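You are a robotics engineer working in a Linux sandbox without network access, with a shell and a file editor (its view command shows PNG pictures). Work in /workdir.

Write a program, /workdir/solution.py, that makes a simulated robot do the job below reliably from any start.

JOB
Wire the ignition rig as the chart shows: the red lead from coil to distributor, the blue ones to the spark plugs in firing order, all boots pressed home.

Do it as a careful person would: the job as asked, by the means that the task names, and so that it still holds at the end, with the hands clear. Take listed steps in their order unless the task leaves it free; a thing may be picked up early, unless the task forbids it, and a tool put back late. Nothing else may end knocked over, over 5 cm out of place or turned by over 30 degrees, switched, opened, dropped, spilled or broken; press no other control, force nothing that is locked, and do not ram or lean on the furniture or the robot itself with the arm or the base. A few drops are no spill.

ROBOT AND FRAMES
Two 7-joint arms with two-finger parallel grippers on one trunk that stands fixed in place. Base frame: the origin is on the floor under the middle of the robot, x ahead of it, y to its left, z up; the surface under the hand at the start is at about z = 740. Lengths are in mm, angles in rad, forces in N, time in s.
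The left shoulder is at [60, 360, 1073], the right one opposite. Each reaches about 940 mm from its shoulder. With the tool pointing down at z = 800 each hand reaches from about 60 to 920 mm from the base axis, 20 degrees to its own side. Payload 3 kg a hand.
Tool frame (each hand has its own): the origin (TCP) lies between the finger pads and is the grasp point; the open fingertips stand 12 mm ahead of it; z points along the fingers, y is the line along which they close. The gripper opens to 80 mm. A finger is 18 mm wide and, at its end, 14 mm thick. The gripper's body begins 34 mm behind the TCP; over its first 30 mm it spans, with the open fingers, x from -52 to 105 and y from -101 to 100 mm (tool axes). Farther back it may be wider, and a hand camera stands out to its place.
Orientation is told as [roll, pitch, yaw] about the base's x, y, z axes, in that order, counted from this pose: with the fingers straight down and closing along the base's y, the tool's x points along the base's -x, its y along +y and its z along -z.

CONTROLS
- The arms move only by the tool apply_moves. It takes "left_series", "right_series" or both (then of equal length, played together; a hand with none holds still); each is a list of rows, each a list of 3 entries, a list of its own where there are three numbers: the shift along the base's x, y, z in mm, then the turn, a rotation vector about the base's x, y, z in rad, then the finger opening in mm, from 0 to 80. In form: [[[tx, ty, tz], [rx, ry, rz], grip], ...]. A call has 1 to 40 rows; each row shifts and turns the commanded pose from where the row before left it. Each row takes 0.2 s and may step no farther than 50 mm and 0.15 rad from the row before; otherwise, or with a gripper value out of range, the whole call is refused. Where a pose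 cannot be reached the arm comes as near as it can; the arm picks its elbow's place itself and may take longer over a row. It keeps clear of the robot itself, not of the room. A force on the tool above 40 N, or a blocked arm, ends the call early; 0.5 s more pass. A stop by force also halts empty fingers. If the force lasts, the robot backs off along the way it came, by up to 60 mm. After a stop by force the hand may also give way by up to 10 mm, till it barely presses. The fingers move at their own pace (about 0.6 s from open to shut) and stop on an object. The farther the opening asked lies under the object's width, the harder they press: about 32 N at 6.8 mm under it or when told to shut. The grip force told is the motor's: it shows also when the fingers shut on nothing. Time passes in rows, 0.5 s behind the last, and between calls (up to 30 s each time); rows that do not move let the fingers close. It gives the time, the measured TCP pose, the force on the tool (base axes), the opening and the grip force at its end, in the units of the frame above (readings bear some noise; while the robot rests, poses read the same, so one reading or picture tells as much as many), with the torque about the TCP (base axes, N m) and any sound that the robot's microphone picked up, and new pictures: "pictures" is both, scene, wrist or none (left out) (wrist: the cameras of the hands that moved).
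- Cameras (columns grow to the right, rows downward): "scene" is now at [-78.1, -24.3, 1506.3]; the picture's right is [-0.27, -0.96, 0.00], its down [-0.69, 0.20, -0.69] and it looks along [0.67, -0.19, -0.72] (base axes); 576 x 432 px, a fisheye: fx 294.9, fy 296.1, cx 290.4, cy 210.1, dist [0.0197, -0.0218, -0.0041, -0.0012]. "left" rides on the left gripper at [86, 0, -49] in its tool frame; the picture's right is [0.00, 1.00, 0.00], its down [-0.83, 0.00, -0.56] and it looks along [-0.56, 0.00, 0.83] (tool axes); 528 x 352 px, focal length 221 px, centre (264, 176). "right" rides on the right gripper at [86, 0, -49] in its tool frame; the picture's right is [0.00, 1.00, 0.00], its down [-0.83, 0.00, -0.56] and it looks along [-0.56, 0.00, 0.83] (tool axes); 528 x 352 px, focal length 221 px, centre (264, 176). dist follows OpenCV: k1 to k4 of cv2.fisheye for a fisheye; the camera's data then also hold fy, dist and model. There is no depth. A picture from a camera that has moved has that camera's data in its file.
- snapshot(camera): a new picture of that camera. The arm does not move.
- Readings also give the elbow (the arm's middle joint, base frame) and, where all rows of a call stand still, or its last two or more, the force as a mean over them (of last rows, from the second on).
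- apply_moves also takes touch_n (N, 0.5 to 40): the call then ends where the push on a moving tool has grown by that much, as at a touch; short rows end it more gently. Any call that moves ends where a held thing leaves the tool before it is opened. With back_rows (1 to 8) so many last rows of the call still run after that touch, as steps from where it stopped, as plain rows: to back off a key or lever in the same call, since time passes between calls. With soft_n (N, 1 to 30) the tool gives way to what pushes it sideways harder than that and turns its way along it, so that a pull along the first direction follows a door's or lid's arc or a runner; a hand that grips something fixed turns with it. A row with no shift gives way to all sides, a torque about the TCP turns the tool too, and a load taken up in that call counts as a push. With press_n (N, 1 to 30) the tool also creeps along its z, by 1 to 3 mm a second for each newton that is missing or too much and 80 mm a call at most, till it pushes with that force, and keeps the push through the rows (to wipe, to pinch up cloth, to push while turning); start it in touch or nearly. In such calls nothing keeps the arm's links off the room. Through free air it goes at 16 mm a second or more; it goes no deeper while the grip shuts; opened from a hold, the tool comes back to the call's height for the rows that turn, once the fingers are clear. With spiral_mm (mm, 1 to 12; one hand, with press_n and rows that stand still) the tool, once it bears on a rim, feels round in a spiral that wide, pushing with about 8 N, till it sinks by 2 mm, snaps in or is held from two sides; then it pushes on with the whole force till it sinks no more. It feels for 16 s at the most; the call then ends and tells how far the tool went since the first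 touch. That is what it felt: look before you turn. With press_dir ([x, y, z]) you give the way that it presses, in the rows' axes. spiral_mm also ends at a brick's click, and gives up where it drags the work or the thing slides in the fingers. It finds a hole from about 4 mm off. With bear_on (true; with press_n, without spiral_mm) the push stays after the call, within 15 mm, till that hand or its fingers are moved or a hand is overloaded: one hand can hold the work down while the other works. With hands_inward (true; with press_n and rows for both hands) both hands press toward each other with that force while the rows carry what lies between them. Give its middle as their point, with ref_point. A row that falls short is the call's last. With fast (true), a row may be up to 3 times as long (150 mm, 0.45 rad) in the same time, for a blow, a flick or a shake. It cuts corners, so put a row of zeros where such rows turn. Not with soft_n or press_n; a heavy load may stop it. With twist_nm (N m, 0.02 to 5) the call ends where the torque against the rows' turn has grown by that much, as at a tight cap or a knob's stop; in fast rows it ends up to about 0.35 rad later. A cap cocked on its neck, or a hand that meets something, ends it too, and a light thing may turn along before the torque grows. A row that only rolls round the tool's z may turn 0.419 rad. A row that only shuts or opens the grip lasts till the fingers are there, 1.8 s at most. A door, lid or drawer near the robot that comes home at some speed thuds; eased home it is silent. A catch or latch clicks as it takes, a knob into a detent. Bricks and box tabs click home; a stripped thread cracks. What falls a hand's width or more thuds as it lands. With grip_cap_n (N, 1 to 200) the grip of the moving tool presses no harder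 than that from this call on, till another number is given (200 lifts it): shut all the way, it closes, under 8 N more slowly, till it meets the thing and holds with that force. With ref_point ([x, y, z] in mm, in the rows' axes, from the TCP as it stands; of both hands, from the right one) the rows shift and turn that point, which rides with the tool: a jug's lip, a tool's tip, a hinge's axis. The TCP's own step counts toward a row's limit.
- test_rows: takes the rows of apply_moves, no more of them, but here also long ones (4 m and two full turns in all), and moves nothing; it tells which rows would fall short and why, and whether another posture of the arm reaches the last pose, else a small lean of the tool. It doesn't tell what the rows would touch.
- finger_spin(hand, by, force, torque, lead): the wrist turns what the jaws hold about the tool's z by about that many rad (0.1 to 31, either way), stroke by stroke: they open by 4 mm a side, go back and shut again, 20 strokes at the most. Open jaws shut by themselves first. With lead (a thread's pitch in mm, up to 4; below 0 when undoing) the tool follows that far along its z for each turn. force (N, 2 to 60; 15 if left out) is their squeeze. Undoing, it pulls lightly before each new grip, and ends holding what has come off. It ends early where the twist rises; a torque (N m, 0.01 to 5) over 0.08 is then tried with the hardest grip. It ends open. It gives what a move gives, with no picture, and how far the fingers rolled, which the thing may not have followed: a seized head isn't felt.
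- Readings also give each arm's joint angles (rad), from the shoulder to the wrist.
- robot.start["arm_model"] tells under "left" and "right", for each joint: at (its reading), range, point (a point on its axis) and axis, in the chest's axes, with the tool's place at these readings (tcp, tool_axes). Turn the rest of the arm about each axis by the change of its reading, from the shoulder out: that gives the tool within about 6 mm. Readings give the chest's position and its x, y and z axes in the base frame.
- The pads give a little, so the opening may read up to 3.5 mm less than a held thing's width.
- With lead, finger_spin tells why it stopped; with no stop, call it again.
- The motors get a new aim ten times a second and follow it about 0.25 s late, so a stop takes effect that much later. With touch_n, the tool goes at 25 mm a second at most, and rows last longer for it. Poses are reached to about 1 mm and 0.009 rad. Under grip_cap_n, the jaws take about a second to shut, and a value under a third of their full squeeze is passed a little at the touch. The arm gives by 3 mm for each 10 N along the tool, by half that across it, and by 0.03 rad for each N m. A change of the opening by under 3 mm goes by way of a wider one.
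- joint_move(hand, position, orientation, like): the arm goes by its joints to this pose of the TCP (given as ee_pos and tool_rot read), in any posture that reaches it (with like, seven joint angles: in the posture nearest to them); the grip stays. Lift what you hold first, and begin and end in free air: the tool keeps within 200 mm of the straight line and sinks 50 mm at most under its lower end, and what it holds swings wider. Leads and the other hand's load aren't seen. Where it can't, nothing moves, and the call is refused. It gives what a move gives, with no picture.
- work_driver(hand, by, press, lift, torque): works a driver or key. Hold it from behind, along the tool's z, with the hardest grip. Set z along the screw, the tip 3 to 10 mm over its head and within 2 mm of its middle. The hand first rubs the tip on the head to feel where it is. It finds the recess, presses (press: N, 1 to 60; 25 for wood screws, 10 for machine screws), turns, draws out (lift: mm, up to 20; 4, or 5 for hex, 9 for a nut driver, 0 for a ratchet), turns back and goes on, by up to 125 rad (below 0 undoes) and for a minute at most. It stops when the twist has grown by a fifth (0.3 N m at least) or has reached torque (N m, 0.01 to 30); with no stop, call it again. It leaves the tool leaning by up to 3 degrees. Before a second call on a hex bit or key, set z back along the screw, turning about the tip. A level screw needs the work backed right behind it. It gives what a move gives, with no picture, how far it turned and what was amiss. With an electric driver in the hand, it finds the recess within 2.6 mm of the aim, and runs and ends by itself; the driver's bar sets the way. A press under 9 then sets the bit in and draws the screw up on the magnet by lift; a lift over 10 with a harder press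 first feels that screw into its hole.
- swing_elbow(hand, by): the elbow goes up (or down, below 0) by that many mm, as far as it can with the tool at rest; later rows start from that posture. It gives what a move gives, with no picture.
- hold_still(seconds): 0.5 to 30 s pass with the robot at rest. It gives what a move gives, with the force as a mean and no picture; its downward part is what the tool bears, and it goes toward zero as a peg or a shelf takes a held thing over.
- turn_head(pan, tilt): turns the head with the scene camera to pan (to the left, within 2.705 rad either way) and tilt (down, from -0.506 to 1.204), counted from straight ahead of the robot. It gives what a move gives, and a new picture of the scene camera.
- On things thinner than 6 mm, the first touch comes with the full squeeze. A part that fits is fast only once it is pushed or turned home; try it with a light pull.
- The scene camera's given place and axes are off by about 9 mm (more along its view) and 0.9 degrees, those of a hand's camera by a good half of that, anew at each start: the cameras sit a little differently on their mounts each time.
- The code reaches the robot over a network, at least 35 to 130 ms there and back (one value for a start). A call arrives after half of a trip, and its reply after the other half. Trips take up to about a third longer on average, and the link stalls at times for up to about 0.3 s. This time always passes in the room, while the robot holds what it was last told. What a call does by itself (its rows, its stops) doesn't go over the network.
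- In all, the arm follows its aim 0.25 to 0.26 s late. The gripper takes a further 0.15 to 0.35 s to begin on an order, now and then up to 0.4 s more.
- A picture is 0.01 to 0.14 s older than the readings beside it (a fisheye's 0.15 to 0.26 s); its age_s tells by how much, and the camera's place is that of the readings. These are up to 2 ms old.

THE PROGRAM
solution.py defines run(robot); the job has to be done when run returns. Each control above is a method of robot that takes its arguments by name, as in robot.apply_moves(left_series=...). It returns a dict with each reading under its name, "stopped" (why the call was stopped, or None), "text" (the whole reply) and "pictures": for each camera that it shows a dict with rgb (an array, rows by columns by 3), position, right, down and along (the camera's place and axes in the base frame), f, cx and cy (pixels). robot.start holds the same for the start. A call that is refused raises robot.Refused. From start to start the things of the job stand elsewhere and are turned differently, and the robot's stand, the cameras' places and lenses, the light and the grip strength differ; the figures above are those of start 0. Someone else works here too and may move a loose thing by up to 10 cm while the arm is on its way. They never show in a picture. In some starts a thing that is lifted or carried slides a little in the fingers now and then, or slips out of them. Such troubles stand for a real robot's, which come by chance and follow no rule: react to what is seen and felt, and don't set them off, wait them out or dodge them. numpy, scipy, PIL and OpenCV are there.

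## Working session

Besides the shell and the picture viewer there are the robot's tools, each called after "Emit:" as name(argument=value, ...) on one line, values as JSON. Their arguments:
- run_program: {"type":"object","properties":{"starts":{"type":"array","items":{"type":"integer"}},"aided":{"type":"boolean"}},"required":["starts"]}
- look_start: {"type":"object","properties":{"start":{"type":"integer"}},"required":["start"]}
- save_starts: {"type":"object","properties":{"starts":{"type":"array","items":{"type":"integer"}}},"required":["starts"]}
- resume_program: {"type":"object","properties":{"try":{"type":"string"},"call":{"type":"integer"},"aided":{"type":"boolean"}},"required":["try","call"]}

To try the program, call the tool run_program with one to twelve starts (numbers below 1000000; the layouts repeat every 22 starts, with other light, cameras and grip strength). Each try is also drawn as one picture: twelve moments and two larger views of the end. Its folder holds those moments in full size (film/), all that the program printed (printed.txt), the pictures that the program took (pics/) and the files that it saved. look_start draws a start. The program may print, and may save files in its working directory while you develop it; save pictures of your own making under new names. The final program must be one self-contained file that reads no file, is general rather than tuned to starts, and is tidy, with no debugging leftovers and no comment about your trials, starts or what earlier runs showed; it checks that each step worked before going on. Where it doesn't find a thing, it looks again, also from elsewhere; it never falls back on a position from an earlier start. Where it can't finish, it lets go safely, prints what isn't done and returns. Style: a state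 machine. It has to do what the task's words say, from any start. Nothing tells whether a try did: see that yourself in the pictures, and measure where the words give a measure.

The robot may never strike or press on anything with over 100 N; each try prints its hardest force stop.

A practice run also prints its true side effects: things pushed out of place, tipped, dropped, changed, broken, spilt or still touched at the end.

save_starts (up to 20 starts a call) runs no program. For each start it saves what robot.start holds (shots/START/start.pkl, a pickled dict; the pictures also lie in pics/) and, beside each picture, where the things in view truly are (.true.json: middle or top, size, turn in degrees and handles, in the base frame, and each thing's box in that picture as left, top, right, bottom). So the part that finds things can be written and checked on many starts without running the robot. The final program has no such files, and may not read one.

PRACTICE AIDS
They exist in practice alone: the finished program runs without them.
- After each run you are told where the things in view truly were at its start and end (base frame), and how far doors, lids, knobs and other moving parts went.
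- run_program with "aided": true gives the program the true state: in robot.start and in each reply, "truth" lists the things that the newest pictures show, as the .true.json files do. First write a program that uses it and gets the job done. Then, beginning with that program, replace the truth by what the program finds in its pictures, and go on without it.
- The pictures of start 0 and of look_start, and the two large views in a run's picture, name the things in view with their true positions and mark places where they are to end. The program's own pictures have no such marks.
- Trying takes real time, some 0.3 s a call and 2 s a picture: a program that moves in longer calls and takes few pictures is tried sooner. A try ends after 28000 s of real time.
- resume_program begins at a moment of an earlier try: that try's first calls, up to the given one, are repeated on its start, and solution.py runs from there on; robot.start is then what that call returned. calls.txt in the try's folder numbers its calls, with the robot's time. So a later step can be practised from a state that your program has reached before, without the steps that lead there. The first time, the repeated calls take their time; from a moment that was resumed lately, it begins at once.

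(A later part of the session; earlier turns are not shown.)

Emit:
run_program(starts=[0,1,7,8,10,14,18,21,6,11,13,19], aided=true)

```text
start 0: the program ran to its end; ended at 1577 s after 1132 calls; force stops 0; side effects: none; picture: runs/023_start0/film.png
truly, at the start (base frame, mm): blue ignition lead middle [499.0, 115.0, 744.0]; black tower boot middle [635.0, 128.0, 749.0], turned -71.0 degrees; orange plug boot middle [608.0, 188.0, 748.0], turned -71.0 degrees; blue ignition lead middle [431.0, 33.0, 747.0]; black tower boot middle [559.0, 16.0, 755.0], turned 72.0 degrees; orange plug boot middle [554.0, 37.0, 750.0], turned 103.0 degrees; blue ignition lead middle [429.0, -164.0, 746.0]; black tower boot middle [564.0, -164.0, 749.0], turned -77.0 degrees; orange plug boot middle [547.0, -114.0, 748.0], turned -81.0 degrees; blue ignition lead middle [424.0, -233.0, 746.0]; black tower boot middle [543.0, -297.0, 749.0], turned -106.0 degrees; orange plug boot middle [546.0, -263.0, 749.0], turned -118.0 degrees; red ignition lead middle [544.0, -403.0, 744.0]; black tower boot middle [649.0, -486.0, 749.0], turned -114.0 degrees; black tower boot middle [676.0, -426.0, 749.0], turned -114.0 degrees; wiring chart middle [853.0, -12.0, 873.0], turned -88.0 degrees
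truly, at the end (base frame, mm): blue ignition lead middle [586.0, -113.0, 854.0]; black tower boot middle [679.0, -187.0, 860.0], turned 7.0 degrees; orange plug boot middle [610.0, -27.0, 785.0], turned -90.0 degrees; blue ignition lead middle [542.0, -90.0, 845.0]; black tower boot middle [634.0, -187.0, 860.0], turned -17.0 degrees; orange plug boot middle [610.0, 65.0, 785.0], turned -88.0 degrees; blue ignition lead middle [558.0, -163.0, 865.0]; black tower boot middle [679.0, -232.0, 860.0], turned 162.0 degrees; orange plug boot middle [610.0, -73.0, 785.0], turned -89.0 degrees; blue ignition lead middle [543.0, -108.0, 860.0]; black tower boot middle [634.0, -232.0, 860.0], turned 174.0 degrees; orange plug boot middle [610.0, 19.0, 785.0], turned -90.0 degrees; red ignition lead middle [548.0, -243.0, 856.0]; black tower boot middle [656.0, -210.0, 860.0], turned -179.0 degrees; black tower boot middle [617.0, -330.0, 785.0], turned -90.0 degrees
All five leads are wired and pressed home.
sim 1577 real 1203 cpu 115 setbacks 1 errands 19

start 1: the program ran to its end; ended at 1469 s after 997 calls; force stops 0; side effects: none; picture: runs/023_start1/film.png
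truly, at the start (base frame, mm): blue ignition lead middle [289.0, 136.0, 744.0]; black tower boot middle [424.0, 158.0, 749.0], turned -67.0 degrees; orange plug boot middle [392.0, 216.0, 748.0], turned -67.0 degrees; blue ignition lead middle [308.0, -26.0, 746.0]; black tower boot middle [447.0, -34.0, 749.0], turned -78.0 degrees; orange plug boot middle [418.0, 50.0, 750.0], turned -71.0 degrees; blue ignition lead middle [423.0, 37.0, 744.0]; black tower boot middle [540.0, -34.0, 749.0], turned -108.0 degrees; orange plug boot middle [553.0, 31.0, 748.0], turned -108.0 degrees; blue ignition lead middle [398.0, -218.0, 746.0]; black tower boot middle [530.0, -187.0, 749.0], turned -64.0 degrees; orange plug boot middle [499.0, -136.0, 748.0], turned -65.0 degrees; red ignition lead middle [436.0, -283.0, 747.0]; black tower boot middle [533.0, -376.0, 749.0], turned -122.0 degrees; black tower boot middle [557.0, -329.0, 750.0], turned -124.0 degrees; wiring chart middle [794.0, 55.0, 873.0], turned -97.0 degrees
truly, at the end (base frame, mm): blue ignition lead middle [495.0, 9.0, 845.0]; black tower boot middle [584.0, -87.0, 860.0], turned -14.0 degrees; orange plug boot middle [560.0, 164.0, 785.0], turned -88.0 degrees; blue ignition lead middle [543.0, -24.0, 850.0]; black tower boot middle [630.0, -88.0, 860.0], turned -5.0 degrees; orange plug boot middle [560.0, 73.0, 785.0], turned -90.0 degrees; blue ignition lead middle [507.0, -63.0, 865.0]; black tower boot middle [629.0, -132.0, 860.0], turned 170.0 degrees; orange plug boot middle [560.0, 27.0, 785.0], turned -90.0 degrees; blue ignition lead middle [493.0, -8.0, 862.0]; black tower boot middle [584.0, -132.0, 860.0], turned 180.0 degrees; orange plug boot middle [560.0, 119.0, 785.0], turned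 -89.0 degrees; red ignition lead middle [498.0, -142.0, 858.0]; black tower boot middle [606.0, -110.0, 860.0], turned -180.0 degrees; black tower boot middle [567.0, -230.0, 785.0], turned -91.0 degrees
All five leads are wired and pressed home.
sim 1469 real 1144 cpu 112 setbacks 0 errands 17

start 7: the program ran to its end; ended at 1468 s after 1039 calls; force stops 0; side effects: none; picture: runs/023_start7/film.png
truly, at the start (base frame, mm): blue ignition lead middle [450.0, 146.0, 744.0]; black tower boot middle [584.0, 120.0, 749.0], turned -87.0 degrees; orange plug boot middle [574.0, 186.0, 748.0], turned -87.0 degrees; blue ignition lead middle [382.0, -37.0, 745.0]; black tower boot middle [490.0, -133.0, 756.0], turned -117.0 degrees; orange plug boot middle [520.0, -14.0, 748.0], turned -97.0 degrees; blue ignition lead middle [533.0, -83.0, 744.0]; black tower boot middle [668.0, -67.0, 749.0], turned -71.0 degrees; orange plug boot middle [644.0, -17.0, 748.0], turned -73.0 degrees; blue ignition lead middle [481.0, -247.0, 744.0]; black tower boot middle [615.0, -220.0, 749.0], turned -67.0 degrees; orange plug boot middle [583.0, -168.0, 748.0], turned -67.0 degrees; red ignition lead middle [477.0, -375.0, 746.0]; black tower boot middle [595.0, -415.0, 750.0], turned 64.0 degrees; black tower boot middle [605.0, -380.0, 749.0], turned 95.0 degrees
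truly, at the end (base frame, mm): blue ignition lead middle [608.0, -114.0, 863.0]; black tower boot middle [729.0, -182.0, 860.0], turned 162.0 degrees; orange plug boot middle [660.0, -23.0, 785.0], turned -90.0 degrees; blue ignition lead middle [634.0, -60.0, 859.0]; black tower boot middle [729.0, -137.0, 861.0], turned 18.0 degrees; orange plug boot middle [660.0, 23.0, 785.0], turned -90.0 degrees; blue ignition lead middle [594.0, -58.0, 865.0]; black tower boot middle [684.0, -182.0, 860.0], turned 174.0 degrees; orange plug boot middle [660.0, 69.0, 785.0], turned -90.0 degrees; blue ignition lead middle [594.0, -38.0, 851.0]; black tower boot middle [684.0, -137.0, 860.0], turned -7.0 degrees; orange plug boot middle [660.0, 115.0, 785.0], turned -88.0 degrees; red ignition lead middle [600.0, -197.0, 863.0]; black tower boot middle [667.0, -279.0, 785.0], turned 88.0 degrees; black tower boot middle [707.0, -160.0, 860.0], turned -9.0 degrees
All five leads are wired and pressed home.
sim 1468 real 1132 cpu 109 setbacks 1 errands 17

start 8: the program ran to its end; ended at 1355 s after 938 calls; force stops 0; side effects: none; picture: runs/023_start8/film.png
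truly, at the start (base frame, mm): blue ignition lead middle [608.0, 83.0, 744.0]; black tower boot middle [738.0, 126.0, 749.0], turned -58.0 degrees; orange plug boot middle [697.0, 178.0, 748.0], turned -58.0 degrees; blue ignition lead middle [420.0, -117.0, 744.0]; black tower boot middle [557.0, -143.0, 749.0], turned -87.0 degrees; orange plug boot middle [539.0, -54.0, 753.0], turned -76.0 degrees; blue ignition lead middle [520.0, -63.0, 746.0]; black tower boot middle [634.0, -136.0, 749.0], turned -110.0 degrees; orange plug boot middle [649.0, -81.0, 748.0], turned -111.0 degrees; blue ignition lead middle [529.0, -207.0, 744.0]; black tower boot middle [650.0, -270.0, 749.0], turned -104.0 degrees; orange plug boot middle [659.0, -204.0, 748.0], turned -104.0 degrees; red ignition lead middle [630.0, -393.0, 744.0]; black tower boot middle [728.0, -484.0, 749.0], turned -119.0 degrees; black tower boot middle [759.0, -426.0, 749.0], turned -119.0 degrees; ear defenders middle [950.0, 330.0, 781.0], turned -65.0 degrees
truly, at the end (base frame, mm): blue ignition lead middle [682.0, -111.0, 852.0]; black tower boot middle [779.0, -187.0, 861.0], turned 13.0 degrees; orange plug boot middle [710.0, -27.0, 785.0], turned -90.0 degrees; blue ignition lead middle [644.0, -108.0, 860.0]; black tower boot middle [734.0, -232.0, 860.0], turned 164.0 degrees; orange plug boot middle [710.0, 19.0, 785.0], turned -89.0 degrees; blue ignition lead middle [657.0, -160.0, 867.0]; black tower boot middle [779.0, -232.0, 861.0], turned 160.0 degrees; orange plug boot middle [710.0, -73.0, 785.0], turned -90.0 degrees; blue ignition lead middle [643.0, -92.0, 843.0]; black tower boot middle [734.0, -188.0, 860.0], turned -6.0 degrees; orange plug boot middle [710.0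, 64.0, 785.0], turned -88.0 degrees; red ignition lead middle [647.0, -247.0, 857.0]; black tower boot middle [756.0, -210.0, 861.0], turned 177.0 degrees; black tower boot middle [717.0, -330.0, 785.0], turned -90.0 degrees
All five leads are wired and pressed home.
sim 1355 real 1026 cpu 87 setbacks 0 errands 15

start 10: the program ran to its end; ended at 1484 s after 1004 calls; force stops 1, the hardest at 40 N; side effects: none; picture: runs/023_start10/film.png
truly, at the start (base frame, mm): blue ignition lead middle [396.0, 222.0, 744.0]; black tower boot middle [528.0, 184.0, 749.0], turned -92.0 degrees; orange plug boot middle [523.0, 251.0, 748.0], turned -92.0 degrees; blue ignition lead middle [335.0, 59.0, 744.0]; black tower boot middle [471.0, 70.0, 749.0], turned -72.0 degrees; orange plug boot middle [444.0, 130.0, 748.0], turned -72.0 degrees; blue ignition lead middle [342.0, -40.0, 744.0]; black tower boot middle [474.0, -75.0, 749.0], turned -92.0 degrees; orange plug boot middle [469.0, -9.0, 748.0], turned -92.0 degrees; blue ignition lead middle [394.0, -139.0, 744.0]; black tower boot middle [517.0, -185.0, 749.0], turned -96.0 degrees; orange plug boot middle [525.0, -138.0, 748.0], turned -101.0 degrees; red ignition lead middle [382.0, -306.0, 746.0]; black tower boot middle [501.0, -333.0, 750.0], turned 67.0 degrees; black tower boot middle [511.0, -306.0, 749.0], turned 98.0 degrees; wiring chart middle [782.0, 8.0, 873.0], turned -88.0 degrees
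truly, at the end (base frame, mm): blue ignition lead middle [508.0, -64.0, 864.0]; black tower boot middle [629.0, -132.0, 860.0], turned 161.0 degrees; orange plug boot middle [560.0, 27.0, 785.0], turned -90.0 degrees; blue ignition lead middle [538.0, -15.0, 852.0]; black tower boot middle [629.0, -87.0, 861.0], turned 11.0 degrees; orange plug boot middle [560.0, 73.0, 785.0], turned -90.0 degrees; blue ignition lead middle [493.0, 10.0, 844.0]; black tower boot middle [584.0, -87.0, 860.0], turned -16.0 degrees; orange plug boot middle [560.0, 165.0, 785.0], turned -88.0 degrees; blue ignition lead middle [493.0, -8.0, 859.0]; black tower boot middle [584.0, -132.0, 860.0], turned 170.0 degrees; orange plug boot middle [560.0, 119.0, 785.0], turned -90.0 degrees; red ignition lead middle [497.0, -144.0, 855.0]; black tower boot middle [606.0, -110.0, 860.0], turned -177.0 degrees; black tower boot middle [567.0, -230.0, 785.0], turned -91.0 degrees
All five leads are wired and pressed home.
sim 1484 real 1202 cpu 123 setbacks 3 errands 18

start 14: the program ran to its end; ended at 1741 s after 1162 calls; force stops 0; side effects: none; picture: runs/023_start14/film.png
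truly, at the start (base frame, mm): blue ignition lead middle [455.0, 144.0, 748.0]; black tower boot middle [555.0, 229.0, 764.0], turned 120.0 degrees; orange plug boot middle [540.0, 230.0, 749.0], turned 149.0 degrees; blue ignition lead middle [576.0, 50.0, 746.0]; black tower boot middle [701.0, 100.0, 749.0], turned -57.0 degrees; orange plug boot middle [663.0, 148.0, 748.0], turned -54.0 degrees; blue ignition lead middle [529.0, 57.0, 750.0]; black tower boot middle [627.0, -42.0, 749.0], turned -119.0 degrees; orange plug boot middle [666.0, 47.0, 750.0], turned -111.0 degrees; blue ignition lead middle [509.0, -156.0, 744.0]; black tower boot middle [642.0, -187.0, 749.0], turned -90.0 degrees; orange plug boot middle [634.0, -121.0, 748.0], turned -90.0 degrees; red ignition lead middle [580.0, -170.0, 750.0]; black tower boot middle [673.0, -263.0, 749.0], turned -120.0 degrees; black tower boot middle [706.0, -207.0, 749.0], turned -121.0 degrees
truly, at the end (base frame, mm): blue ignition lead middle [643.0, 13.0, 848.0]; black tower boot middle [734.0, -87.0, 861.0], turned -4.0 degrees; orange plug boot middle [710.0, 165.0, 785.0], turned -88.0 degrees; blue ignition lead middle [643.0, -8.0, 863.0]; black tower boot middle [734.0, -132.0, 860.0], turned 177.0 degrees; orange plug boot middle [710.0, 119.0, 785.0], turned -89.0 degrees; blue ignition lead middle [657.0, -64.0, 863.0]; black tower boot middle [779.0, -132.0, 860.0], turned 161.0 degrees; orange plug boot middle [710.0, 27.0, 785.0], turned -90.0 degrees; blue ignition lead middle [686.0, -12.0, 855.0]; black tower boot middle [779.0, -87.0, 861.0], turned 9.0 degrees; orange plug boot middle [710.0, 73.0, 785.0], turned -90.0 degrees; red ignition lead middle [648.0, -148.0, 859.0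]; black tower boot middle [757.0, -110.0, 860.0], turned 179.0 degrees; black tower boot middle [717.0, -230.0, 785.0], turned -90.0 degrees
All five leads are wired and pressed home.
sim 1741 real 1249 cpu 116 setbacks 0 errands 19

start 18: the program ran to its end; ended at 1288 s after 936 calls; force stops 0; side effects: none; picture: runs/023_start18/film.png
truly, at the start (base frame, mm): blue ignition lead middle [545.0, 255.0, 744.0]; black tower boot middle [648.0, 165.0, 749.0], turned -117.0 degrees; orange plug boot middle [673.0, 227.0, 748.0], turned -117.0 degrees; blue ignition lead middle [440.0, 107.0, 746.0]; black tower boot middle [565.0, 75.0, 749.0], turned 68.0 degrees; orange plug boot middle [562.0, 125.0, 750.0], turned 105.0 degrees; blue ignition lead middle [520.0, 14.0, 744.0]; black tower boot middle [632.0, -65.0, 749.0], turned -113.0 degrees; orange plug boot middle [648.0, -1.0, 748.0], turned -112.0 degrees; blue ignition lead middle [472.0, -184.0, 744.0]; black tower boot middle [611.0, -196.0, 749.0], turned -83.0 degrees; orange plug boot middle [589.0, -133.0, 748.0], turned -83.0 degrees; red ignition lead middle [413.0, -292.0, 744.0]; black tower boot middle [544.0, -312.0, 749.0], turned -85.0 degrees; black tower boot middle [540.0, -250.0, 749.0], turned -85.0 degrees; wiring chart middle [896.0, 104.0, 873.0], turned -89.0 degrees
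truly, at the end (base frame, mm): blue ignition lead middle [607.0, -64.0, 861.0]; black tower boot middle [729.0, -131.0, 861.0], turned 159.0 degrees; orange plug boot middle [660.0, 27.0, 785.0], turned -90.0 degrees; blue ignition lead middle [592.0, 12.0, 849.0]; black tower boot middle [684.0, -87.0, 860.0], turned -11.0 degrees; orange plug boot middle [660.0, 165.0, 785.0], turned -88.0 degrees; blue ignition lead middle [594.0, -7.0, 863.0]; black tower boot middle [684.0, -132.0, 860.0], turned 169.0 degrees; orange plug boot middle [660.0, 119.0, 785.0], turned -90.0 degrees; blue ignition lead middle [634.0, -8.0, 860.0]; black tower boot middle [729.0, -87.0, 861.0], turned 37.0 degrees; orange plug boot middle [660.0, 73.0, 785.0], turned -90.0 degrees; red ignition lead middle [598.0, -145.0, 856.0]; black tower boot middle [706.0, -110.0, 860.0], turned -179.0 degrees; black tower boot middle [667.0, -230.0, 785.0], turned -91.0 degrees
All five leads are wired and pressed home.
sim 1288 real 1004 cpu 90 setbacks 1 errands 15

start 21: the program ran to its end; ended at 1312 s after 899 calls; force stops 0; side effects: none; picture: runs/023_start21/film.png
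truly, at the start (base frame, mm): blue ignition lead middle [443.0, 275.0, 744.0]; black tower boot middle [563.0, 209.0, 749.0], turned -105.0 degrees; orange plug boot middle [574.0, 274.0, 748.0], turned -105.0 degrees; blue ignition lead middle [392.0, 96.0, 744.0]; black tower boot middle [527.0, 73.0, 749.0], turned -86.0 degrees; orange plug boot middle [516.0, 139.0, 748.0], turned -86.0 degrees; blue ignition lead middle [385.0, -59.0, 744.0]; black tower boot middle [522.0, -62.0, 749.0], turned -78.0 degrees; orange plug boot middle [501.0, 1.0, 748.0], turned -78.0 degrees; blue ignition lead middle [454.0, -189.0, 744.0]; black tower boot middle [587.0, -171.0, 749.0], turned -67.0 degrees; orange plug boot middle [564.0, -118.0, 748.0], turned -72.0 degrees; red ignition lead middle [450.0, -277.0, 750.0]; black tower boot middle [559.0, -341.0, 750.0], turned 50.0 degrees; black tower boot middle [569.0, -318.0, 751.0], turned 80.0 degrees; wiring chart middle [832.0, 29.0, 873.0], turned -90.0 degrees
truly, at the end (base frame, mm): blue ignition lead middle [557.0, -63.0, 865.0]; black tower boot middle [679.0, -132.0, 860.0], turned 167.0 degrees; orange plug boot middle [610.0, 27.0, 785.0], turned -90.0 degrees; blue ignition lead middle [587.0, -13.0, 855.0]; black tower boot middle [679.0, -87.0, 861.0], turned 9.0 degrees; orange plug boot middle [610.0, 73.0, 785.0], turned -90.0 degrees; blue ignition lead middle [543.0, 10.0, 848.0]; black tower boot middle [634.0, -87.0, 861.0], turned -5.0 degrees; orange plug boot middle [610.0, 164.0, 785.0], turned -88.0 degrees; blue ignition lead middle [544.0, -8.0, 862.0]; black tower boot middle [635.0, -132.0, 860.0], turned 174.0 degrees; orange plug boot middle [610.0, 119.0, 785.0], turned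 -90.0 degrees; red ignition lead middle [548.0, -146.0, 857.0]; black tower boot middle [656.0, -110.0, 860.0], turned 179.0 degrees; black tower boot middle [617.0, -230.0, 785.0], turned -90.0 degrees
All five leads are wired and pressed home.
sim 1312 real 1065 cpu 92 setbacks 0 errands 15

start 6: the program ran to its end; ended at 1435 s after 1024 calls; force stops 0; side effects: none; picture: runs/023_start6/film.png
truly, at the start (base frame, mm): blue ignition lead middle [382.0, 251.0, 744.0]; black tower boot middle [516.0, 281.0, 749.0], turned -64.0 degrees; orange plug boot middle [480.0, 337.0, 748.0], turned -64.0 degrees; blue ignition lead middle [337.0, 131.0, 744.0]; black tower boot middle [472.0, 108.0, 749.0], turned -86.0 degrees; orange plug boot middle [461.0, 173.0, 748.0], turned -86.0 degrees; blue ignition lead middle [345.0, 37.0, 744.0]; black tower boot middle [468.0, -22.0, 749.0], turned -102.0 degrees; orange plug boot middle [475.0, 44.0, 748.0], turned -102.0 degrees; blue ignition lead middle [413.0, -191.0, 750.0]; black tower boot middle [534.0, -124.0, 751.0], turned -49.0 degrees; orange plug boot middle [476.0, -76.0, 748.0], turned -44.0 degrees; red ignition lead middle [441.0, -206.0, 746.0]; black tower boot middle [532.0, -306.0, 749.0], turned -124.0 degrees; black tower boot middle [571.0, -243.0, 749.0], turned -120.0 degrees; wiring chart middle [784.0, 51.0, 873.0], turned -86.0 degrees
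truly, at the end (base frame, mm): blue ignition lead middle [507.0, -14.0, 864.0]; black tower boot middle [629.0, -82.0, 860.0], turned 161.0 degrees; orange plug boot middle [560.0, 77.0, 785.0], turned -90.0 degrees; blue ignition lead middle [493.0, 59.0, 844.0]; black tower boot middle [584.0, -37.0, 861.0], turned -7.0 degrees; orange plug boot middle [560.0, 214.0, 785.0], turned -88.0 degrees; blue ignition lead middle [540.0, 36.0, 853.0]; black tower boot middle [629.0, -37.0, 861.0], turned 11.0 degrees; orange plug boot middle [560.0, 123.0, 785.0], turned -90.0 degrees; blue ignition lead middle [493.0, 41.0, 858.0]; black tower boot middle [584.0, -82.0, 860.0], turned 169.0 degrees; orange plug boot middle [560.0, 169.0, 785.0], turned -90.0 degrees; red ignition lead middle [498.0, -94.0, 856.0]; black tower boot middle [606.0, -60.0, 860.0], turned 178.0 degrees; black tower boot middle [567.0, -180.0, 785.0], turned -90.0 degrees
All five leads are wired and pressed home.
sim 1435 real 1158 cpu 113 setbacks 0 errands 15

start 11: the program ran to its end; ended at 1362 s after 925 calls; force stops 0; side effects: none; picture: runs/023_start11/film.png
truly, at the start (base frame, mm): blue ignition lead middle [353.0, 309.0, 744.0]; black tower boot middle [489.0, 292.0, 749.0], turned -84.0 degrees; orange plug boot middle [474.0, 357.0, 748.0], turned -84.0 degrees; blue ignition lead middle [478.0, 129.0, 747.0]; black tower boot middle [622.0, 94.0, 750.0], turned -90.0 degrees; orange plug boot middle [582.0, 223.0, 748.0], turned -66.0 degrees; blue ignition lead middle [405.0, 66.0, 747.0]; black tower boot middle [535.0, 25.0, 749.0], turned -96.0 degrees; orange plug boot middle [532.0, 74.0, 748.0], turned -98.0 degrees; blue ignition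 lead middle [443.0, -79.0, 744.0]; black tower boot middle [579.0, -93.0, 749.0], turned -82.0 degrees; orange plug boot middle [564.0, -29.0, 748.0], turned -82.0 degrees; red ignition lead middle [500.0, -234.0, 744.0]; black tower boot middle [628.0, -199.0, 749.0], turned -60.0 degrees; black tower boot middle [596.0, -141.0, 749.0], turned -60.0 degrees; wiring chart middle [851.0, 107.0, 873.0], turned -95.0 degrees
truly, at the end (base frame, mm): blue ignition lead middle [588.0, 85.0, 853.0]; black tower boot middle [679.0, 13.0, 861.0], turned 8.0 degrees; orange plug boot middle [610.0, 173.0, 785.0], turned -90.0 degrees; blue ignition lead middle [543.0, 91.0, 860.0]; black tower boot middle [634.0, -32.0, 860.0], turned 175.0 degrees; orange plug boot middle [610.0, 219.0, 785.0], turned -89.0 degrees; blue ignition lead middle [558.0, 38.0, 866.0]; black tower boot middle [679.0, -32.0, 860.0], turned 167.0 degrees; orange plug boot middle [610.0, 127.0, 785.0], turned -90.0 degrees; blue ignition lead middle [543.0, 111.0, 846.0]; black tower boot middle [634.0, 13.0, 860.0], turned -7.0 degrees; orange plug boot middle [610.0, 265.0, 785.0], turned -88.0 degrees; red ignition lead middle [548.0, -44.0, 856.0]; black tower boot middle [656.0, -10.0, 860.0], turned -178.0 degrees; black tower boot middle [617.0, -130.0, 785.0], turned -91.0 degrees
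All five leads are wired and pressed home.
sim 1362 real 1066 cpu 100 setbacks 0 errands 15

start 13: the program ran to its end; ended at 1591 s after 1103 calls; force stops 0; side effects: none; picture: runs/023_start13/film.png
truly, at the start (base frame, mm): blue ignition lead middle [348.0, 134.0, 744.0]; black tower boot middle [482.0, 162.0, 749.0], turned -64.0 degrees; orange plug boot middle [447.0, 219.0, 748.0], turned -64.0 degrees; blue ignition lead middle [325.0, 3.0, 744.0]; black tower boot middle [451.0, 57.0, 749.0], turned -53.0 degrees; orange plug boot middle [406.0, 105.0, 748.0], turned -53.0 degrees; blue ignition lead middle [405.0, 41.0, 752.0]; black tower boot middle [517.0, -11.0, 749.0], turned -115.0 degrees; orange plug boot middle [539.0, 51.0, 748.0], turned -113.0 degrees; blue ignition lead middle [360.0, -159.0, 744.0]; black tower boot middle [496.0, -165.0, 749.0], turned -79.0 degrees; orange plug boot middle [477.0, -102.0, 748.0], turned -79.0 degrees; red ignition lead middle [347.0, -319.0, 744.0]; black tower boot middle [480.0, -312.0, 749.0], turned -73.0 degrees; black tower boot middle [461.0, -249.0, 749.0], turned -73.0 degrees; wiring chart middle [809.0, 6.0, 873.0], turned -94.0 degrees
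truly, at the end (base frame, mm): blue ignition lead middle [381.0, 105.0, 759.0]; black tower boot middle [334.0, -65.0, 750.0], turned 175.0 degrees; orange plug boot middle [560.0, 119.0, 785.0], turned -91.0 degrees; blue ignition lead middle [376.0, 91.0, 744.0]; black tower boot middle [506.0, 43.0, 749.0], turned -96.0 degrees; orange plug boot middle [504.0, 123.0, 748.0], turned -92.0 degrees; blue ignition lead middle [476.0, 342.0, 746.0]; black tower boot middle [599.0, 342.0, 749.0], turned -89.0 degrees; orange plug boot middle [596.0, 407.0, 750.0], turned -90.0 degrees; blue ignition lead middle [472.0, 514.0, 744.0]; black tower boot middle [605.0, 463.0, 749.0], turned -100.0 degrees; orange plug boot middle [597.0, 548.0, 748.0], turned -91.0 degrees; red ignition lead middle [498.0, -147.0, 865.0]; black tower boot middle [607.0, -110.0, 860.0], turned -180.0 degrees; black tower boot middle [567.0, -230.0, 785.0], turned -91.0 degrees
Not done: plug 1 to the near left tower; plug 3 to the far left tower; plug 4 to the far right tower
sim 1591 real 1169 cpu 125 setbacks 8 errands 21

start 19: the program ran to its end; ended at 1224 s after 812 calls; force stops 0; side effects: none; picture: runs/023_start19/film.png
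truly, at the start (base frame, mm): blue ignition lead middle [499.0, 244.0, 744.0]; black tower boot middle [636.0, 247.0, 749.0], turned -75.0 degrees; orange plug boot middle [612.0, 309.0, 748.0], turned -75.0 degrees; blue ignition lead middle [403.0, 75.0, 744.0]; black tower boot middle [538.0, 94.0, 749.0], turned -69.0 degrees; orange plug boot middle [508.0, 153.0, 748.0], turned -69.0 degrees; blue ignition lead middle [517.0, 68.0, 746.0]; black tower boot middle [652.0, 43.0, 750.0], turned -79.0 degrees; orange plug boot middle [633.0, 106.0, 748.0], turned -79.0 degrees; blue ignition lead middle [464.0, -122.0, 744.0]; black tower boot middle [598.0, -96.0, 749.0], turned -65.0 degrees; orange plug boot middle [567.0, -42.0, 748.0], turned -68.0 degrees; red ignition lead middle [391.0, -234.0, 746.0]; black tower boot middle [520.0, -258.0, 750.0], turned 66.0 degrees; black tower boot middle [504.0, -300.0, 750.0], turned 73.0 degrees; car battery middle [910.0, -450.0, 835.0], turned -96.0 degrees
truly, at the end (base frame, mm): blue ignition lead middle [607.0, -16.0, 861.0]; black tower boot middle [729.0, -82.0, 860.0], turned 161.0 degrees; orange plug boot middle [660.0, 77.0, 785.0], turned -90.0 degrees; blue ignition lead middle [593.0, 46.0, 867.0]; black tower boot middle [684.0, -82.0, 860.0], turned 170.0 degrees; orange plug boot middle [660.0, 169.0, 785.0], turned -90.0 degrees; blue ignition lead middle [635.0, 49.0, 853.0]; black tower boot middle [729.0, -36.0, 861.0], turned 5.0 degrees; orange plug boot middle [660.0, 123.0, 785.0], turned -90.0 degrees; blue ignition lead middle [590.0, 66.0, 854.0]; black tower boot middle [684.0, -37.0, 860.0], turned -8.0 degrees; orange plug boot middle [660.0, 215.0, 785.0], turned -88.0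 degrees; red ignition lead middle [600.0, -92.0, 860.0]; black tower boot middle [667.0, -179.0, 785.0], turned 88.0 degrees; black tower boot middle [706.0, -60.0, 860.0], turned -5.0 degrees
All five leads are wired and pressed home.
sim 1224 real 986 cpu 80 setbacks 0 errands 13
```

```bash
cd /workdir; ls runs/023_start13 runs/023_start13/film | head -40; cat runs/023_start13/log.txt
```

```text
runs/023_start13:
calls.txt
film
film.png
log.pkl
log.txt
pics
printed.txt
solution.py

runs/023_start13/film:
00_0s.png
01_45s.png
02_94s.png
03_153s.png
04_247s.png
05_382s.png
06_531s.png
07_691s.png
08_852s.png
09_1052s.png
10_1297s.png
11_1591s.png
rig [ 606.9 -109.6  740. ] 0.07
  S0 #50 t100 views 9 cpu 4 r -128,-204,9@18--147,-141,9@18L | b -160,328,8@26--126,271,9@28R | b -129,8,8@11--111,-56,9@12R | b -200,215,8@36--155,164,9@35R | b -67,160,8@-23--90,98,9@-26R
E1 aside  left grip -0.20 back 0 cost 0.9 from [-129, 8, 16] to [-11, 658, 19] cpu 3
  S1 #103 t180 views 9 cpu 3 r -147,-140,9@17--127,-204,9@18R | b -160,329,8@25--127,271,9@27R | b -201,215,8@37--155,164,9@33R | b -9,658,11@0--3,573,9@-8R | b -67,160,8@-23--91,98,9@-25R
E2 aside  left grip 0.35 back 0 cost 2.8 from [-92, 99, 16] to [-11, 452, 19] cpu 1
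  S2 #155 t254 views 9 cpu 4 r -128,-204,9@17--147,-141,9@17L | b -159,329,8@26--126,271,9@26R | b -9,657,11@1--2,573,9@-8R | b -9,517,10@0--8,451,9@1R | b -200,215,8@37--157,165,9@39R
E3 aside  left grip 0.35 back 0 cost 5.7 from [-159, 329, 16] to [-110, 368, 19] cpu 2
  S3 #206 t327 views 9 cpu 4 r -128,-204,9@17--148,-140,9@18L | b -10,517,10@0--8,451,9@1R | b -109,367,8@-2--103,283,9@-10R | b -9,658,11@0--2,573,9@-9R | b -201,214,8@37--158,165,9@39R
E4 aside  left grip 0.35 back 0 cost 6.6 from [-201, 214, 16] to [-110, 238, 19] cpu 1
  S4 #256 t399 views 9 cpu 4 r -127,-204,9@18--148,-141,9@17L | b -10,517,10@1--8,451,9@2R | b -9,657,11@1--2,573,9@-8R | b -109,237,8@-1--102,151,9@-11R | b -109,367,8@-2--103,282,9@-10R
E5 aside  left grip 0.35 back 0 cost 6.8 from [-109, 237, 16] to [-110, 208, 19] cpu 1
  S5 #306 t470 views 9 cpu 4 r -147,-141,9@17--128,-204,9@18R | b -109,367,8@-2--103,282,9@-9R | b -110,207,8@-1--102,121,9@-10R | b -9,657,11@-0--2,572,9@-8R | b -10,517,10@1--8,451,9@1R
E6 aside  left grip 0.35 back 0 cost 6.6 from [-110, 207, 16] to [-110, 238, 19] cpu 2
  S6 #356 t547 views 9 cpu 4 r -147,-141,9@19--128,-203,9@17R | b -9,657,11@-0--3,573,9@-9R | b -109,367,8@-1--104,283,9@-10R | b -10,517,10@2--8,451,9@-0R | b -109,237,8@1--101,150,9@-10R
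E7 seat coil right grip 0.35 back 0 cost 0.0 from [-149, -141, 17] to [-73, -121, 53] cpu 1
  S7 #410 t628 views 9 cpu 5 r coil--176,-284,10@-63R | b -109,367,8@-1--103,282,9@-11R | b -109,237,8@0--101,150,9@-11R | b -10,517,11@1--8,451,9@-0R | b -9,657,11@0--2,573,9@-9R
E8 seat centre right grip 0.72 back 0 cost 0.0 from [-177, -282, 18] to [0, -7, 149] cpu 1
  S8 #459 t708 views 11 cpu 6 b -9,517,10@2--8,451,9@1R | b -109,367,8@-1--103,282,9@-10R | b -10,657,11@-0--3,573,9@-6R | b -108,237,8@1--100,150,9@-10R
E9 aside  left grip 0.35 back 0 cost 6.8 from [-108, 237, 16] to [-110, 208, 19] cpu 1
  S9 #515 t787 views 11 cpu 5 b -10,517,11@1--8,451,9@1R | b -109,208,8@-2--102,122,9@-11R | b -10,657,11@1--2,573,9@-9R | b -109,367,8@-2--103,282,9@-10R
E10 aside  left grip 0.35 back 0 cost 5.9 from [-109, 367, 16] to [-110, 338, 19] cpu 1
  S10 #571 t871 views 11 cpu 4 b -9,517,10@1--8,451,9@0R | b -9,658,11@0--2,573,9@-9R | b -109,207,8@-1--102,122,9@-10R | b -108,338,8@-1--101,252,9@-11R
E11 aside  left grip -0.20 back 0 cost 6.2 from [-108, 338, 16] to [-110, 368, 19] cpu 1
  S11 #628 t949 views 11 cpu 4 b -10,517,10@0--8,451,9@1R | b -110,367,8@-2--104,281,9@-12R | b -109,207,8@-1--102,122,9@-11R | b -9,657,11@0--2,573,9@-8R
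E12 aside  left grip 0.35 back 0 cost 6.6 from [-109, 207, 16] to [-110, 238, 19] cpu 1
  S12 #683 t1030 views 11 cpu 4 b -10,517,10@1--8,452,9@0R | b -9,658,10@-1--2,573,9@-8R | b -110,367,8@-2--105,281,9@-10R | b -109,238,8@-1--101,152,9@-9R
E13 seat plug 2 left grip 0.35 back 0 cost 0.0 from [-110, 367, 16] to [-90, 228, 53] cpu 1
  S13 #742 t1116 views 11 cpu 4 b plug 2--279,44,9@-90R | b -9,657,11@-0--3,573,9@-10R | b -108,237,8@1--101,152,9@-9R | b -10,517,10@1--8,451,9@-0R
E14 seat plug 4 left grip 0.35 back 0 cost 0.0 from [-108, 237, 16] to [-90, 136, 53] cpu 0
     #781 apply_moves heard=None stopped=stopped in row 4 (left hand): the force on the tool changed by as much
     #781 force left [-1.1, 0.5, -4.9] [-108, 238, 45]
carry: the lead does not come up freely
  S14 #788 t1179 views 11 cpu 4 b plug 2--276,44,9@-96R | b -10,517,9@1--8,451,9@2R | b -107,236,8@-1--101,152,9@-8R | b -9,657,11@1--2,572,9@-8R
E15 seat plug 4 left grip 0.35 back 0 cost 0.0 from [-107, 236, 16] to [-90, 136, 53] cpu 0
     #826 apply_moves heard=None stopped=stopped in row 4 (left hand): the force on the tool changed by as much
carry: the lead does not come up freely
  S15 #833 t1244 views 11 cpu 4 b plug 2--276,44,9@-96R | b -10,517,10@1--8,451,9@2R | b -9,657,9@1--2,572,9@-8R | b -106,235,8@-1--102,152,9@-8R
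E16 seat plug 4 left grip 0.35 back 0 cost 0.0 from [-106, 235, 16] to [-90, 136, 53] cpu 0
     #871 apply_moves heard=None stopped=stopped in row 4 (left hand): the force on the tool changed by as much
carry: the lead does not come up freely
  S16 #878 t1309 views 11 cpu 4 b plug 2--275,44,9@-96R | b -105,236,8@0--102,152,9@-8R | b -9,657,11@1--2,573,9@-9R | b -11,517,11@1--8,451,9@0R
E17 seat plug 4 left grip 0.35 back 0 cost 0.0 from [-105, 236, 16] to [-90, 136, 53] cpu 1
     #916 apply_moves heard=None stopped=stopped in row 4 (left hand): the force on the tool changed by as much
carry: the lead does not come up freely
  S17 #923 t1372 views 11 cpu 4 b plug 2--274,44,9@-96R | b -9,657,11@1--2,573,9@-8R | b -105,236,8@-1--102,152,9@-7R | b -10,517,10@0--8,451,9@1R
E18 seat plug 4 left grip 0.35 back 0 cost 0.0 from [-105, 236, 16] to [-90, 136, 53] cpu 1
     #961 apply_moves heard=None stopped=stopped in row 4 (left hand): the force on the tool changed by as much
carry: the lead does not come up freely
  S18 #968 t1433 views 11 cpu 5 b plug 2--274,44,9@-94R | b -10,517,10@1--8,451,9@-1R | b -104,235,8@-1--102,152,9@-7R | b -10,657,12@0--3,573,9@-9R
E19 seat plug 4 left grip 0.35 back 0 cost 0.0 from [-104, 235, 16] to [-90, 136, 53] cpu 1
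     #1006 apply_moves heard=None stopped=stopped in row 4 (left hand): the force on the tool changed by as much
carry: the lead does not come up freely
  S19 #1013 t1498 views 11 cpu 5 b plug 2--273,45,9@-94R | b -9,657,11@0--2,573,9@-8R | b -9,517,10@1--8,451,9@1R | b -104,234,8@-1--101,152,9@-7R
E20 aside  left grip 0.35 back 0 cost 7.0 from [-104, 234, 16] to [-60, 398, 19] cpu 1
     #1051 apply_moves heard=None stopped=stopped in row 4 (left hand): the force on the tool changed by as much
carry: the lead does not come up freely
  S20 #1058 t1561 views 11 cpu 6 b plug 2--273,45,9@-94R | b -10,517,10@1--8,452,9@1R | b -10,658,12@1--3,573,9@-9R | b -103,234,8@-2--102,152,9@-7R
E21 seat plug 4 left grip 0.35 back 0 cost 0.0 from [-103, 234, 16] to [-90, 136, 53] cpu 1
     #1096 apply_moves heard=None stopped=stopped in row 4 (left hand): the force on the tool changed by as much
carry: the lead does not come up freely
Not done: plug 1 to the near left tower; plug 3 to the far left tower; plug 4 to the far right tower; plug 2 to the near right tower
sim 1591 real 1169 cpu 125 setbacks 8 errands 21
```

```bash
cd /workdir && for s in 0 1 6 7 8 10 11 14 18 19 21; do echo "== $s"; grep -v "^  S\|^      lay\|^rig\|^sim\|^All" runs/023_start$s/log.txt | sed -e 's/ cpu .*//' -e 's/ from \[.*//' -e 's/grip //' -e 's/ back 0//' | tr '\n' ';' | sed 's/  */ /g'; echo; done
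```

```text
== 0
E1 uncross +1 left 0.05 back 43 cost 4.7; #81 force left [-0.5, 2.2, 11.4] [-145, 238, 20]; #82 force left [-4.3, 4.7, 13.7] [-146, 239, 20]; #95 force left [-0.6, -0.8, 5.8] [-53, 462, 21];E2 aside left 0.35 cost 0.4;E3 aside left 0.35 cost 2.4;E4 aside left 0.05 back 70 cost 10.7;E5 aside right 0.35 cost 2.1; #300 joint_move heard=None stopped=stopped (right hand): the held thing left the tool; the commanded pose;carry: stopped (right hand): the held thing left the tool; the commanded pose is now the measured one;E6 aside right 0.35 cost 2.1;E7 seat coil right 0.35 cost 0.0;E8 seat centre right 0.72 cost 0.0;E9 seat plug 2 left 0.35 cost 0.0;E10 seat plug 4 left 0.35 cost 0.0;E11 seat plug 3 left 0.35 cost 0.0;E12 uncross -1 left 0.35 cost 0.4; gripped w 18.2 true-held [ 0.2 -0.6 -0.4] tilt 96 vs 90; carried w 18.2 true-held [-0.2 -0.1 -0.6] tilt 96 vs 90;E13 turn over by 1.4 left -0.20 cost 2.2; gripped w 16.4 true-held [0.7 0.3 0.4] tilt 95 vs 87;E14 seat plug 1 left 0.35 cost 0.0;E15 seat near left left 0.72 cost 0.0; carried w 17.9 true-held [1.3 0.2 1.7] tilt 8 vs 0;E16 seat far left left 0.72 cost 1.1; gripped w 18.1 true-held [ 2.3 0.4 -1.7] tilt 87 vs 87; carried w 17.9 true-held [ 2. 0.4 -1.6] tilt 1 vs 0;E17 seat far right right 0.72 cost 12.6;E18 draw by cable right 0.05 back 82 cost 2.9;E19 seat near right right 0.72 cost 4.7;
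== 1
E1 aside left 0.35 cost 0.4;E2 aside left 0.35 cost 4.4; #133 force left [-2.0, 0.1, 4.6] [-190, 159, 16];E3 aside left -0.05 back 55 cost 4.8;E4 aside right 0.35 cost 2.3;E5 uncross -1 left 0.35 cost 5.4;E6 turn over by 1.4 left -0.20 cost 6.6; gripped w 16.1 true-held [ 1.2 -0.3 0.3] tilt 94 vs 86;E7 seat coil right 0.35 cost 0.0;E8 seat centre right 0.72 cost 0.0;E9 seat plug 2 left 0.35 cost 0.0;E10 seat plug 4 left 0.35 cost 0.0; carried w 15.8 true-held [ 1.1 -0.4 -0.3] tilt 94 vs 89;E11 seat plug 3 left 0.35 cost 0.0;E12 seat plug 1 left 0.05 cost 1.0;E13 seat near left left 0.72 cost 1.1;E14 seat far left left 0.72 cost 1.4; carried w 17.6 true-held [-0.2 -0.8 0.3] tilt 6 vs 0;E15 draw left 0.05 cost 2.2;E16 seat far right right 0.72 cost 9.9;E17 seat near right right 0.72 cost 7.8;
== 6
E1 aside left -0.20 cost 0.9;E2 aside left -0.20 cost 1.8;E3 aside left 0.35 cost 2.4;E4 aside right 0.35 cost 2.5;E5 aside left 0.35 cost 6.6;E6 seat coil right 0.35 cost 0.0; carried w 18.0 true-held [ 2. -0.2 0.4] tilt 90 vs 90;E7 seat centre right 0.72 cost 0.0;E8 seat plug 2 left 0.35 cost 0.0;E9 seat plug 4 left 0.35 cost 0.0;E10 seat plug 3 left 0.35 cost 0.0;E11 seat plug 1 left 0.05 cost 1.0;E12 seat near left left 0.72 cost 0.0; #719 refused [-0.63, 0.95, 1.01, 2.42, -2.46, 0.3, -1.84] [0.09, 0.27, 0.35, 2.5, -1.87, -0.18, -1.94] [378. 60. 856.];E13 seat far left left 0.72 cost 0.3; gripped w 18.1 true-held [ 2. -0.4 -1.7] tilt 85 vs 82; #882 force left [-1.7, -5.1, -0.6] [0, 118, 173];E14 seat far right right 0.72 cost 9.7;E15 seat near right right 0.72 cost 7.5;
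== 7
E1 aside left 0.35 cost 0.4;E2 aside left 0.35 cost 1.4;E3 aside left 0.35 cost 3.3;E4 aside left -0.05 back 43 cost 8.5;E5 aside left 0.05 back 43 cost 8.7;E6 uncross +1 right 0.35 cost 3.4;E7 seat coil right 0.35 cost 0.0; gripped w 18.5 true-held [-0.5 -0.2 0.3] tilt 96 vs 86; #416 apply_moves heard=None stopped=stopped in row 4 (right hand): the held thing left the tool; the comma;carry: the lead does not come up freely;E8 seat coil right 0.35 cost 0.0; gripped w 18.1 true-held [ 0. -0.4 -0.6] tilt 97 vs 89; carried w 18.1 true-held [-0.2 0.1 -0.9] tilt 96 vs 90;E9 seat centre right 0.72 cost 0.0; gripped w 18.2 true-held [-0. -0.4 -0.9] tilt 95 vs 90; carried w 18.2 true-held [ 0.7 0.2 -1.1] tilt 5 vs 0;E10 seat plug 2 left 0.35 cost 0.0;E11 seat plug 4 left 0.35 cost 0.0; carried w 16.3 true-held [ 0.4 -1.1 -0.4] tilt 95 vs 90;E12 seat plug 3 left 0.35 cost 0.0; carried w 16.6 true-held [ 0.8 0.1 -0.3] tilt 95 vs 90;E13 seat plug 1 left 0.35 cost 0.0;E14 seat near left left 0.72 cost 0.0;E15 seat far left left 0.72 cost 1.6;E16 seat far right right 0.72 cost 0.0;E17 seat near right right 0.72 cost 5.4;
== 8
view left out: the left camera cannot get to [ 707. -171. 1040.];E1 aside left -0.20 cost 0.9; #97 force left [-0.3, -1.1, 5.7] [-9, 658, 20]; carried w 16.0 true-held [0. 0.3 1.3] tilt 101 vs 90;E2 aside left 0.05 back 67 cost 4.0;E3 aside left 0.35 cost 1.9;E4 aside right 0.35 cost 2.1;E5 seat coil right 0.35 cost 0.0;E6 seat centre right 0.72 cost 0.0;E7 seat plug 2 left 0.35 cost 0.0; carried w 16.3 true-held [-0.2 -0.2 0.6] tilt 98 vs 90;E8 seat plug 4 left 0.35 cost 0.0;E9 seat plug 3 left 0.35 cost 0.0;E10 seat plug 1 left 0.35 cost 0.0;E11 seat near left left 0.72 cost 1.5;E12 seat far left left 0.72 cost 1.4; gripped w 18.1 true-held [ 2.5 0.4 -1.6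] tilt 94 vs 88; carried w 18.1 true-held [ 3.5 -0.2 -2.2] tilt 7 vs 0;E13 seat far right right 0.72 cost 13.7; carried w 17.9 true-held [-0. 0.2 -0.5] tilt 7 vs 0;E14 draw by cable right 0.05 back 94 cost 5.0;E15 seat near right right 0.72 cost 8.6; gripped w 17.9 true-held [ 1.7 -0.3 -1.1] tilt 91 vs 90;
== 10
E1 aside left -0.20 cost 0.9;E2 aside left 0.35 cost 1.3; carried w 15.7 true-held [-0.6 0.2 0. ] tilt 96 vs 90;E3 aside left 0.35 cost 2.4;E4 aside left 0.72 cost 7.9; #239 apply_moves heard=None stopped=stopped in row 4 (left hand): the held thing left the tool; the comman;carry: the lead does not come up freely;E5 aside left 0.72 cost 7.9;E6 uncross -1 right 0.05 back 34 cost 4.9; #328 force right [-2.8, 0.8, 15.9] [-137, -207, 19]; #329 force right [-0.5, 1.1, 12.4] [-137, -207, 19]; #348 joint_move heard=thud stopped=None;E7 seat coil right 0.35 cost 8.2; #378 joint_move heard=None stopped=stopped (right hand): the force on the tool passed its limit at 40 N (;grasp: stopped (right hand): the force on the tool passed its limit at 40 N (the readings are from after the stop); the commanded pose is now the measured one;E8 seat coil right 0.35 cost 10.7; #412 force right [6.5, 7.8, 17.4] [-8, -268, 27];grasp: the right hand is caught on something;E9 seat coil right 0.35 cost 6.0;E10 seat centre right 0.72 cost 0.0;E11 seat plug 2 left 0.35 cost 0.0;E12 seat plug 4 left 0.35 cost 0.0;E13 seat plug 3 left 0.35 cost 0.0;E14 seat plug 1 left 0.05 cost 1.0;E15 seat near left left 0.72 cost 0.0;E16 seat far left left 0.72 cost 0.3; carried w 17.9 true-held [ 0.7 0.4 -1.9] tilt 3 vs 0;E17 seat far right right 0.72 cost 7.9;E18 seat near right right 0.72 cost 5.9;
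== 11
E1 aside left -0.20 cost 0.9;E2 aside left 0.35 cost 1.3;E3 aside left 0.35 cost 3.8;E4 aside left 0.35 cost 3.9;E5 aside left 0.05 back 55 cost 8.7;E6 seat coil right 0.35 cost 0.0;E7 seat centre right 0.72 cost 0.0;E8 seat plug 2 left 0.35 cost 0.0;E9 seat plug 4 left 0.35 cost 0.0;E10 seat plug 3 left 0.35 cost 0.0;E11 seat plug 1 left 0.05 cost 1.0;E12 seat near left left 0.72 cost 0.0;E13 seat far left left 0.72 cost 1.8;E14 seat far right right 0.72 cost 5.4;E15 seat near right right 0.72 cost 4.5;
== 14
E1 aside right 0.35 cost 2.1;E2 aside left 0.35 cost 0.4;E3 uncross -1 left 0.05 back 46 cost 2.9;E4 aside left 0.35 cost 3.5;E5 uncross -1 left 0.05 back 58 cost 8.3; #306 force left [-1.5, 1.6, 4.9] [-186, 192, 18];E6 aside left 0.05 back 43 cost 4.3;E7 aside left 0.35 cost 6.0; gripped w 16.2 true-held [ 0.1 -0.1 0.1] tilt 93 vs 86;E8 turn over by 1.4 left -0.20 cost 6.4; gripped w 16.1 true-held [0.2 0.3 0.8] tilt 94 vs 88;E9 seat coil right 0.35 cost 0.0;E10 seat centre right 0.72 cost 0.0;E11 seat plug 2 left 0.35 cost 0.0;E12 seat plug 4 left 0.35 cost 0.6;E13 seat plug 3 left 0.35 cost 0.0;E14 turn over by 1.4 left -0.20 cost 0.9;E15 seat plug 1 left -0.20 cost 2.5;E16 seat near left left 0.72 cost 0.0;E17 seat far left left 0.72 cost 0.0;E18 seat far right right 0.72 cost 0.0;E19 seat near right right 0.72 cost 2.2;
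== 18
E1 uncross -1 left 0.35 cost 0.4;E2 aside left -0.20 cost 0.9;E3 aside left 0.05 back 43 cost 8.9;E4 seat coil right 0.35 cost 0.0; #254 joint_move heard=thud stopped=None; #255 joint_move heard=None stopped=stopped (right hand): the held thing left the tool; the commanded pose;carry: stopped (right hand): the held thing left the tool; the commanded pose is now the measured one;E5 seat coil right 0.35 cost 0.0;E6 seat centre right 0.72 cost 0.0;E7 seat plug 2 left 0.35 cost 0.0; carried w 15.9 true-held [ 0.6 -0.6 0.1] tilt 95 vs 90;E8 seat plug 4 left 0.35 cost 0.0; carried w 15.6 true-held [ 1.8 -0.2 -1. ] tilt 95 vs 90;E9 seat plug 3 left 0.35 cost 0.0; carried w 16.2 true-held [-0.2 -0.2 -0.6] tilt 95 vs 90;E10 turn over by 1.4 left -0.20 cost 0.9; gripped w 16.0 true-held [0.4 0.2 0.3] tilt 95 vs 88;E11 seat plug 1 left 0.35 cost 0.0;E12 seat near left left 0.72 cost 5.6; #716 force left [1.3, -0.2, 7.8] [-240, 89, 21]; #717 force left [-1.9, 0.0, 7.1] [-241, 88, 21];E13 seat far left left 0.72 cost 0.0; carried w 17.5 true-held [ 2.4 -0.6 -2.1] tilt 5 vs 0; #787 force left [0.1, -5.9, -0.3] [1, 119, 172];E14 seat far right right 0.72 cost 7.7; carried w 17.9 true-held [ 0.7 -0.1 -0.8] tilt 7 vs 0;E15 seat near right right 0.72 cost 12.3;
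== 19
E1 aside left -0.20 cost 0.9;E2 aside left 0.35 cost 1.3;E3 aside left 0.35 cost 2.3;E4 seat coil right 0.35 cost 0.0; gripped w 18.1 true-held [-0.6 0.2 -1.2] tilt 95 vs 90; carried w 18.4 true-held [-1. 0. -1.] tilt 95 vs 90;E5 seat centre right 0.72 cost 0.0; carried w 17.8 true-held [ 0.5 0.6 -0.1] tilt 6 vs 0;E6 seat plug 2 left 0.35 cost 0.0;E7 seat plug 4 left 0.35 cost 0.0;E8 seat plug 3 left 0.35 cost 0.0; carried w 15.5 true-held [-0.7 0.2 0.3] tilt 97 vs 90;E9 seat plug 1 left 0.35 cost 0.0; carried w 15.9 true-held [-0.9 0.4 0.5] tilt 95 vs 90;E10 seat near left left 0.72 cost 0.0;E11 seat far left left 0.72 cost 0.0;E12 seat far right right 0.72 cost 0.0;E13 seat near right right 0.72 cost 12.0;
== 21
E1 aside left -0.20 cost 0.9;E2 aside left 0.35 cost 1.4;E3 uncross +1 right 0.05 back 46 cost 3.1;E4 aside left -0.20 cost 6.9;E5 uncross -1 right 0.05 back 34 cost 4.9; #292 force right [-2.3, -0.2, 14.6] [-99, -310, 20]; #293 force right [1.2, 4.5, 15.1] [-98, -308, 20]; #305 force right [-2.6, 0.4, 4.8] [-81, -234, 21];E6 seat coil right 0.35 cost 5.4; #342 force right [1.1, 3.7, 4.9] [-47, -247, 20];E7 seat centre right 0.72 cost 0.0;E8 seat plug 2 left 0.35 cost 0.0;E9 seat plug 4 left 0.35 cost 0.0;E10 seat plug 3 left 0.35 cost 0.0;E11 seat plug 1 left 0.35 cost 0.0;E12 seat near left left 0.72 cost 1.2;E13 seat far left left 0.72 cost 1.0; carried w 18.7 true-held [ 1.2 -0.4 -2. ] tilt 2 vs 0;E14 seat far right right 0.72 cost 5.9;E15 seat near right right 0.72 cost 5.1;
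```

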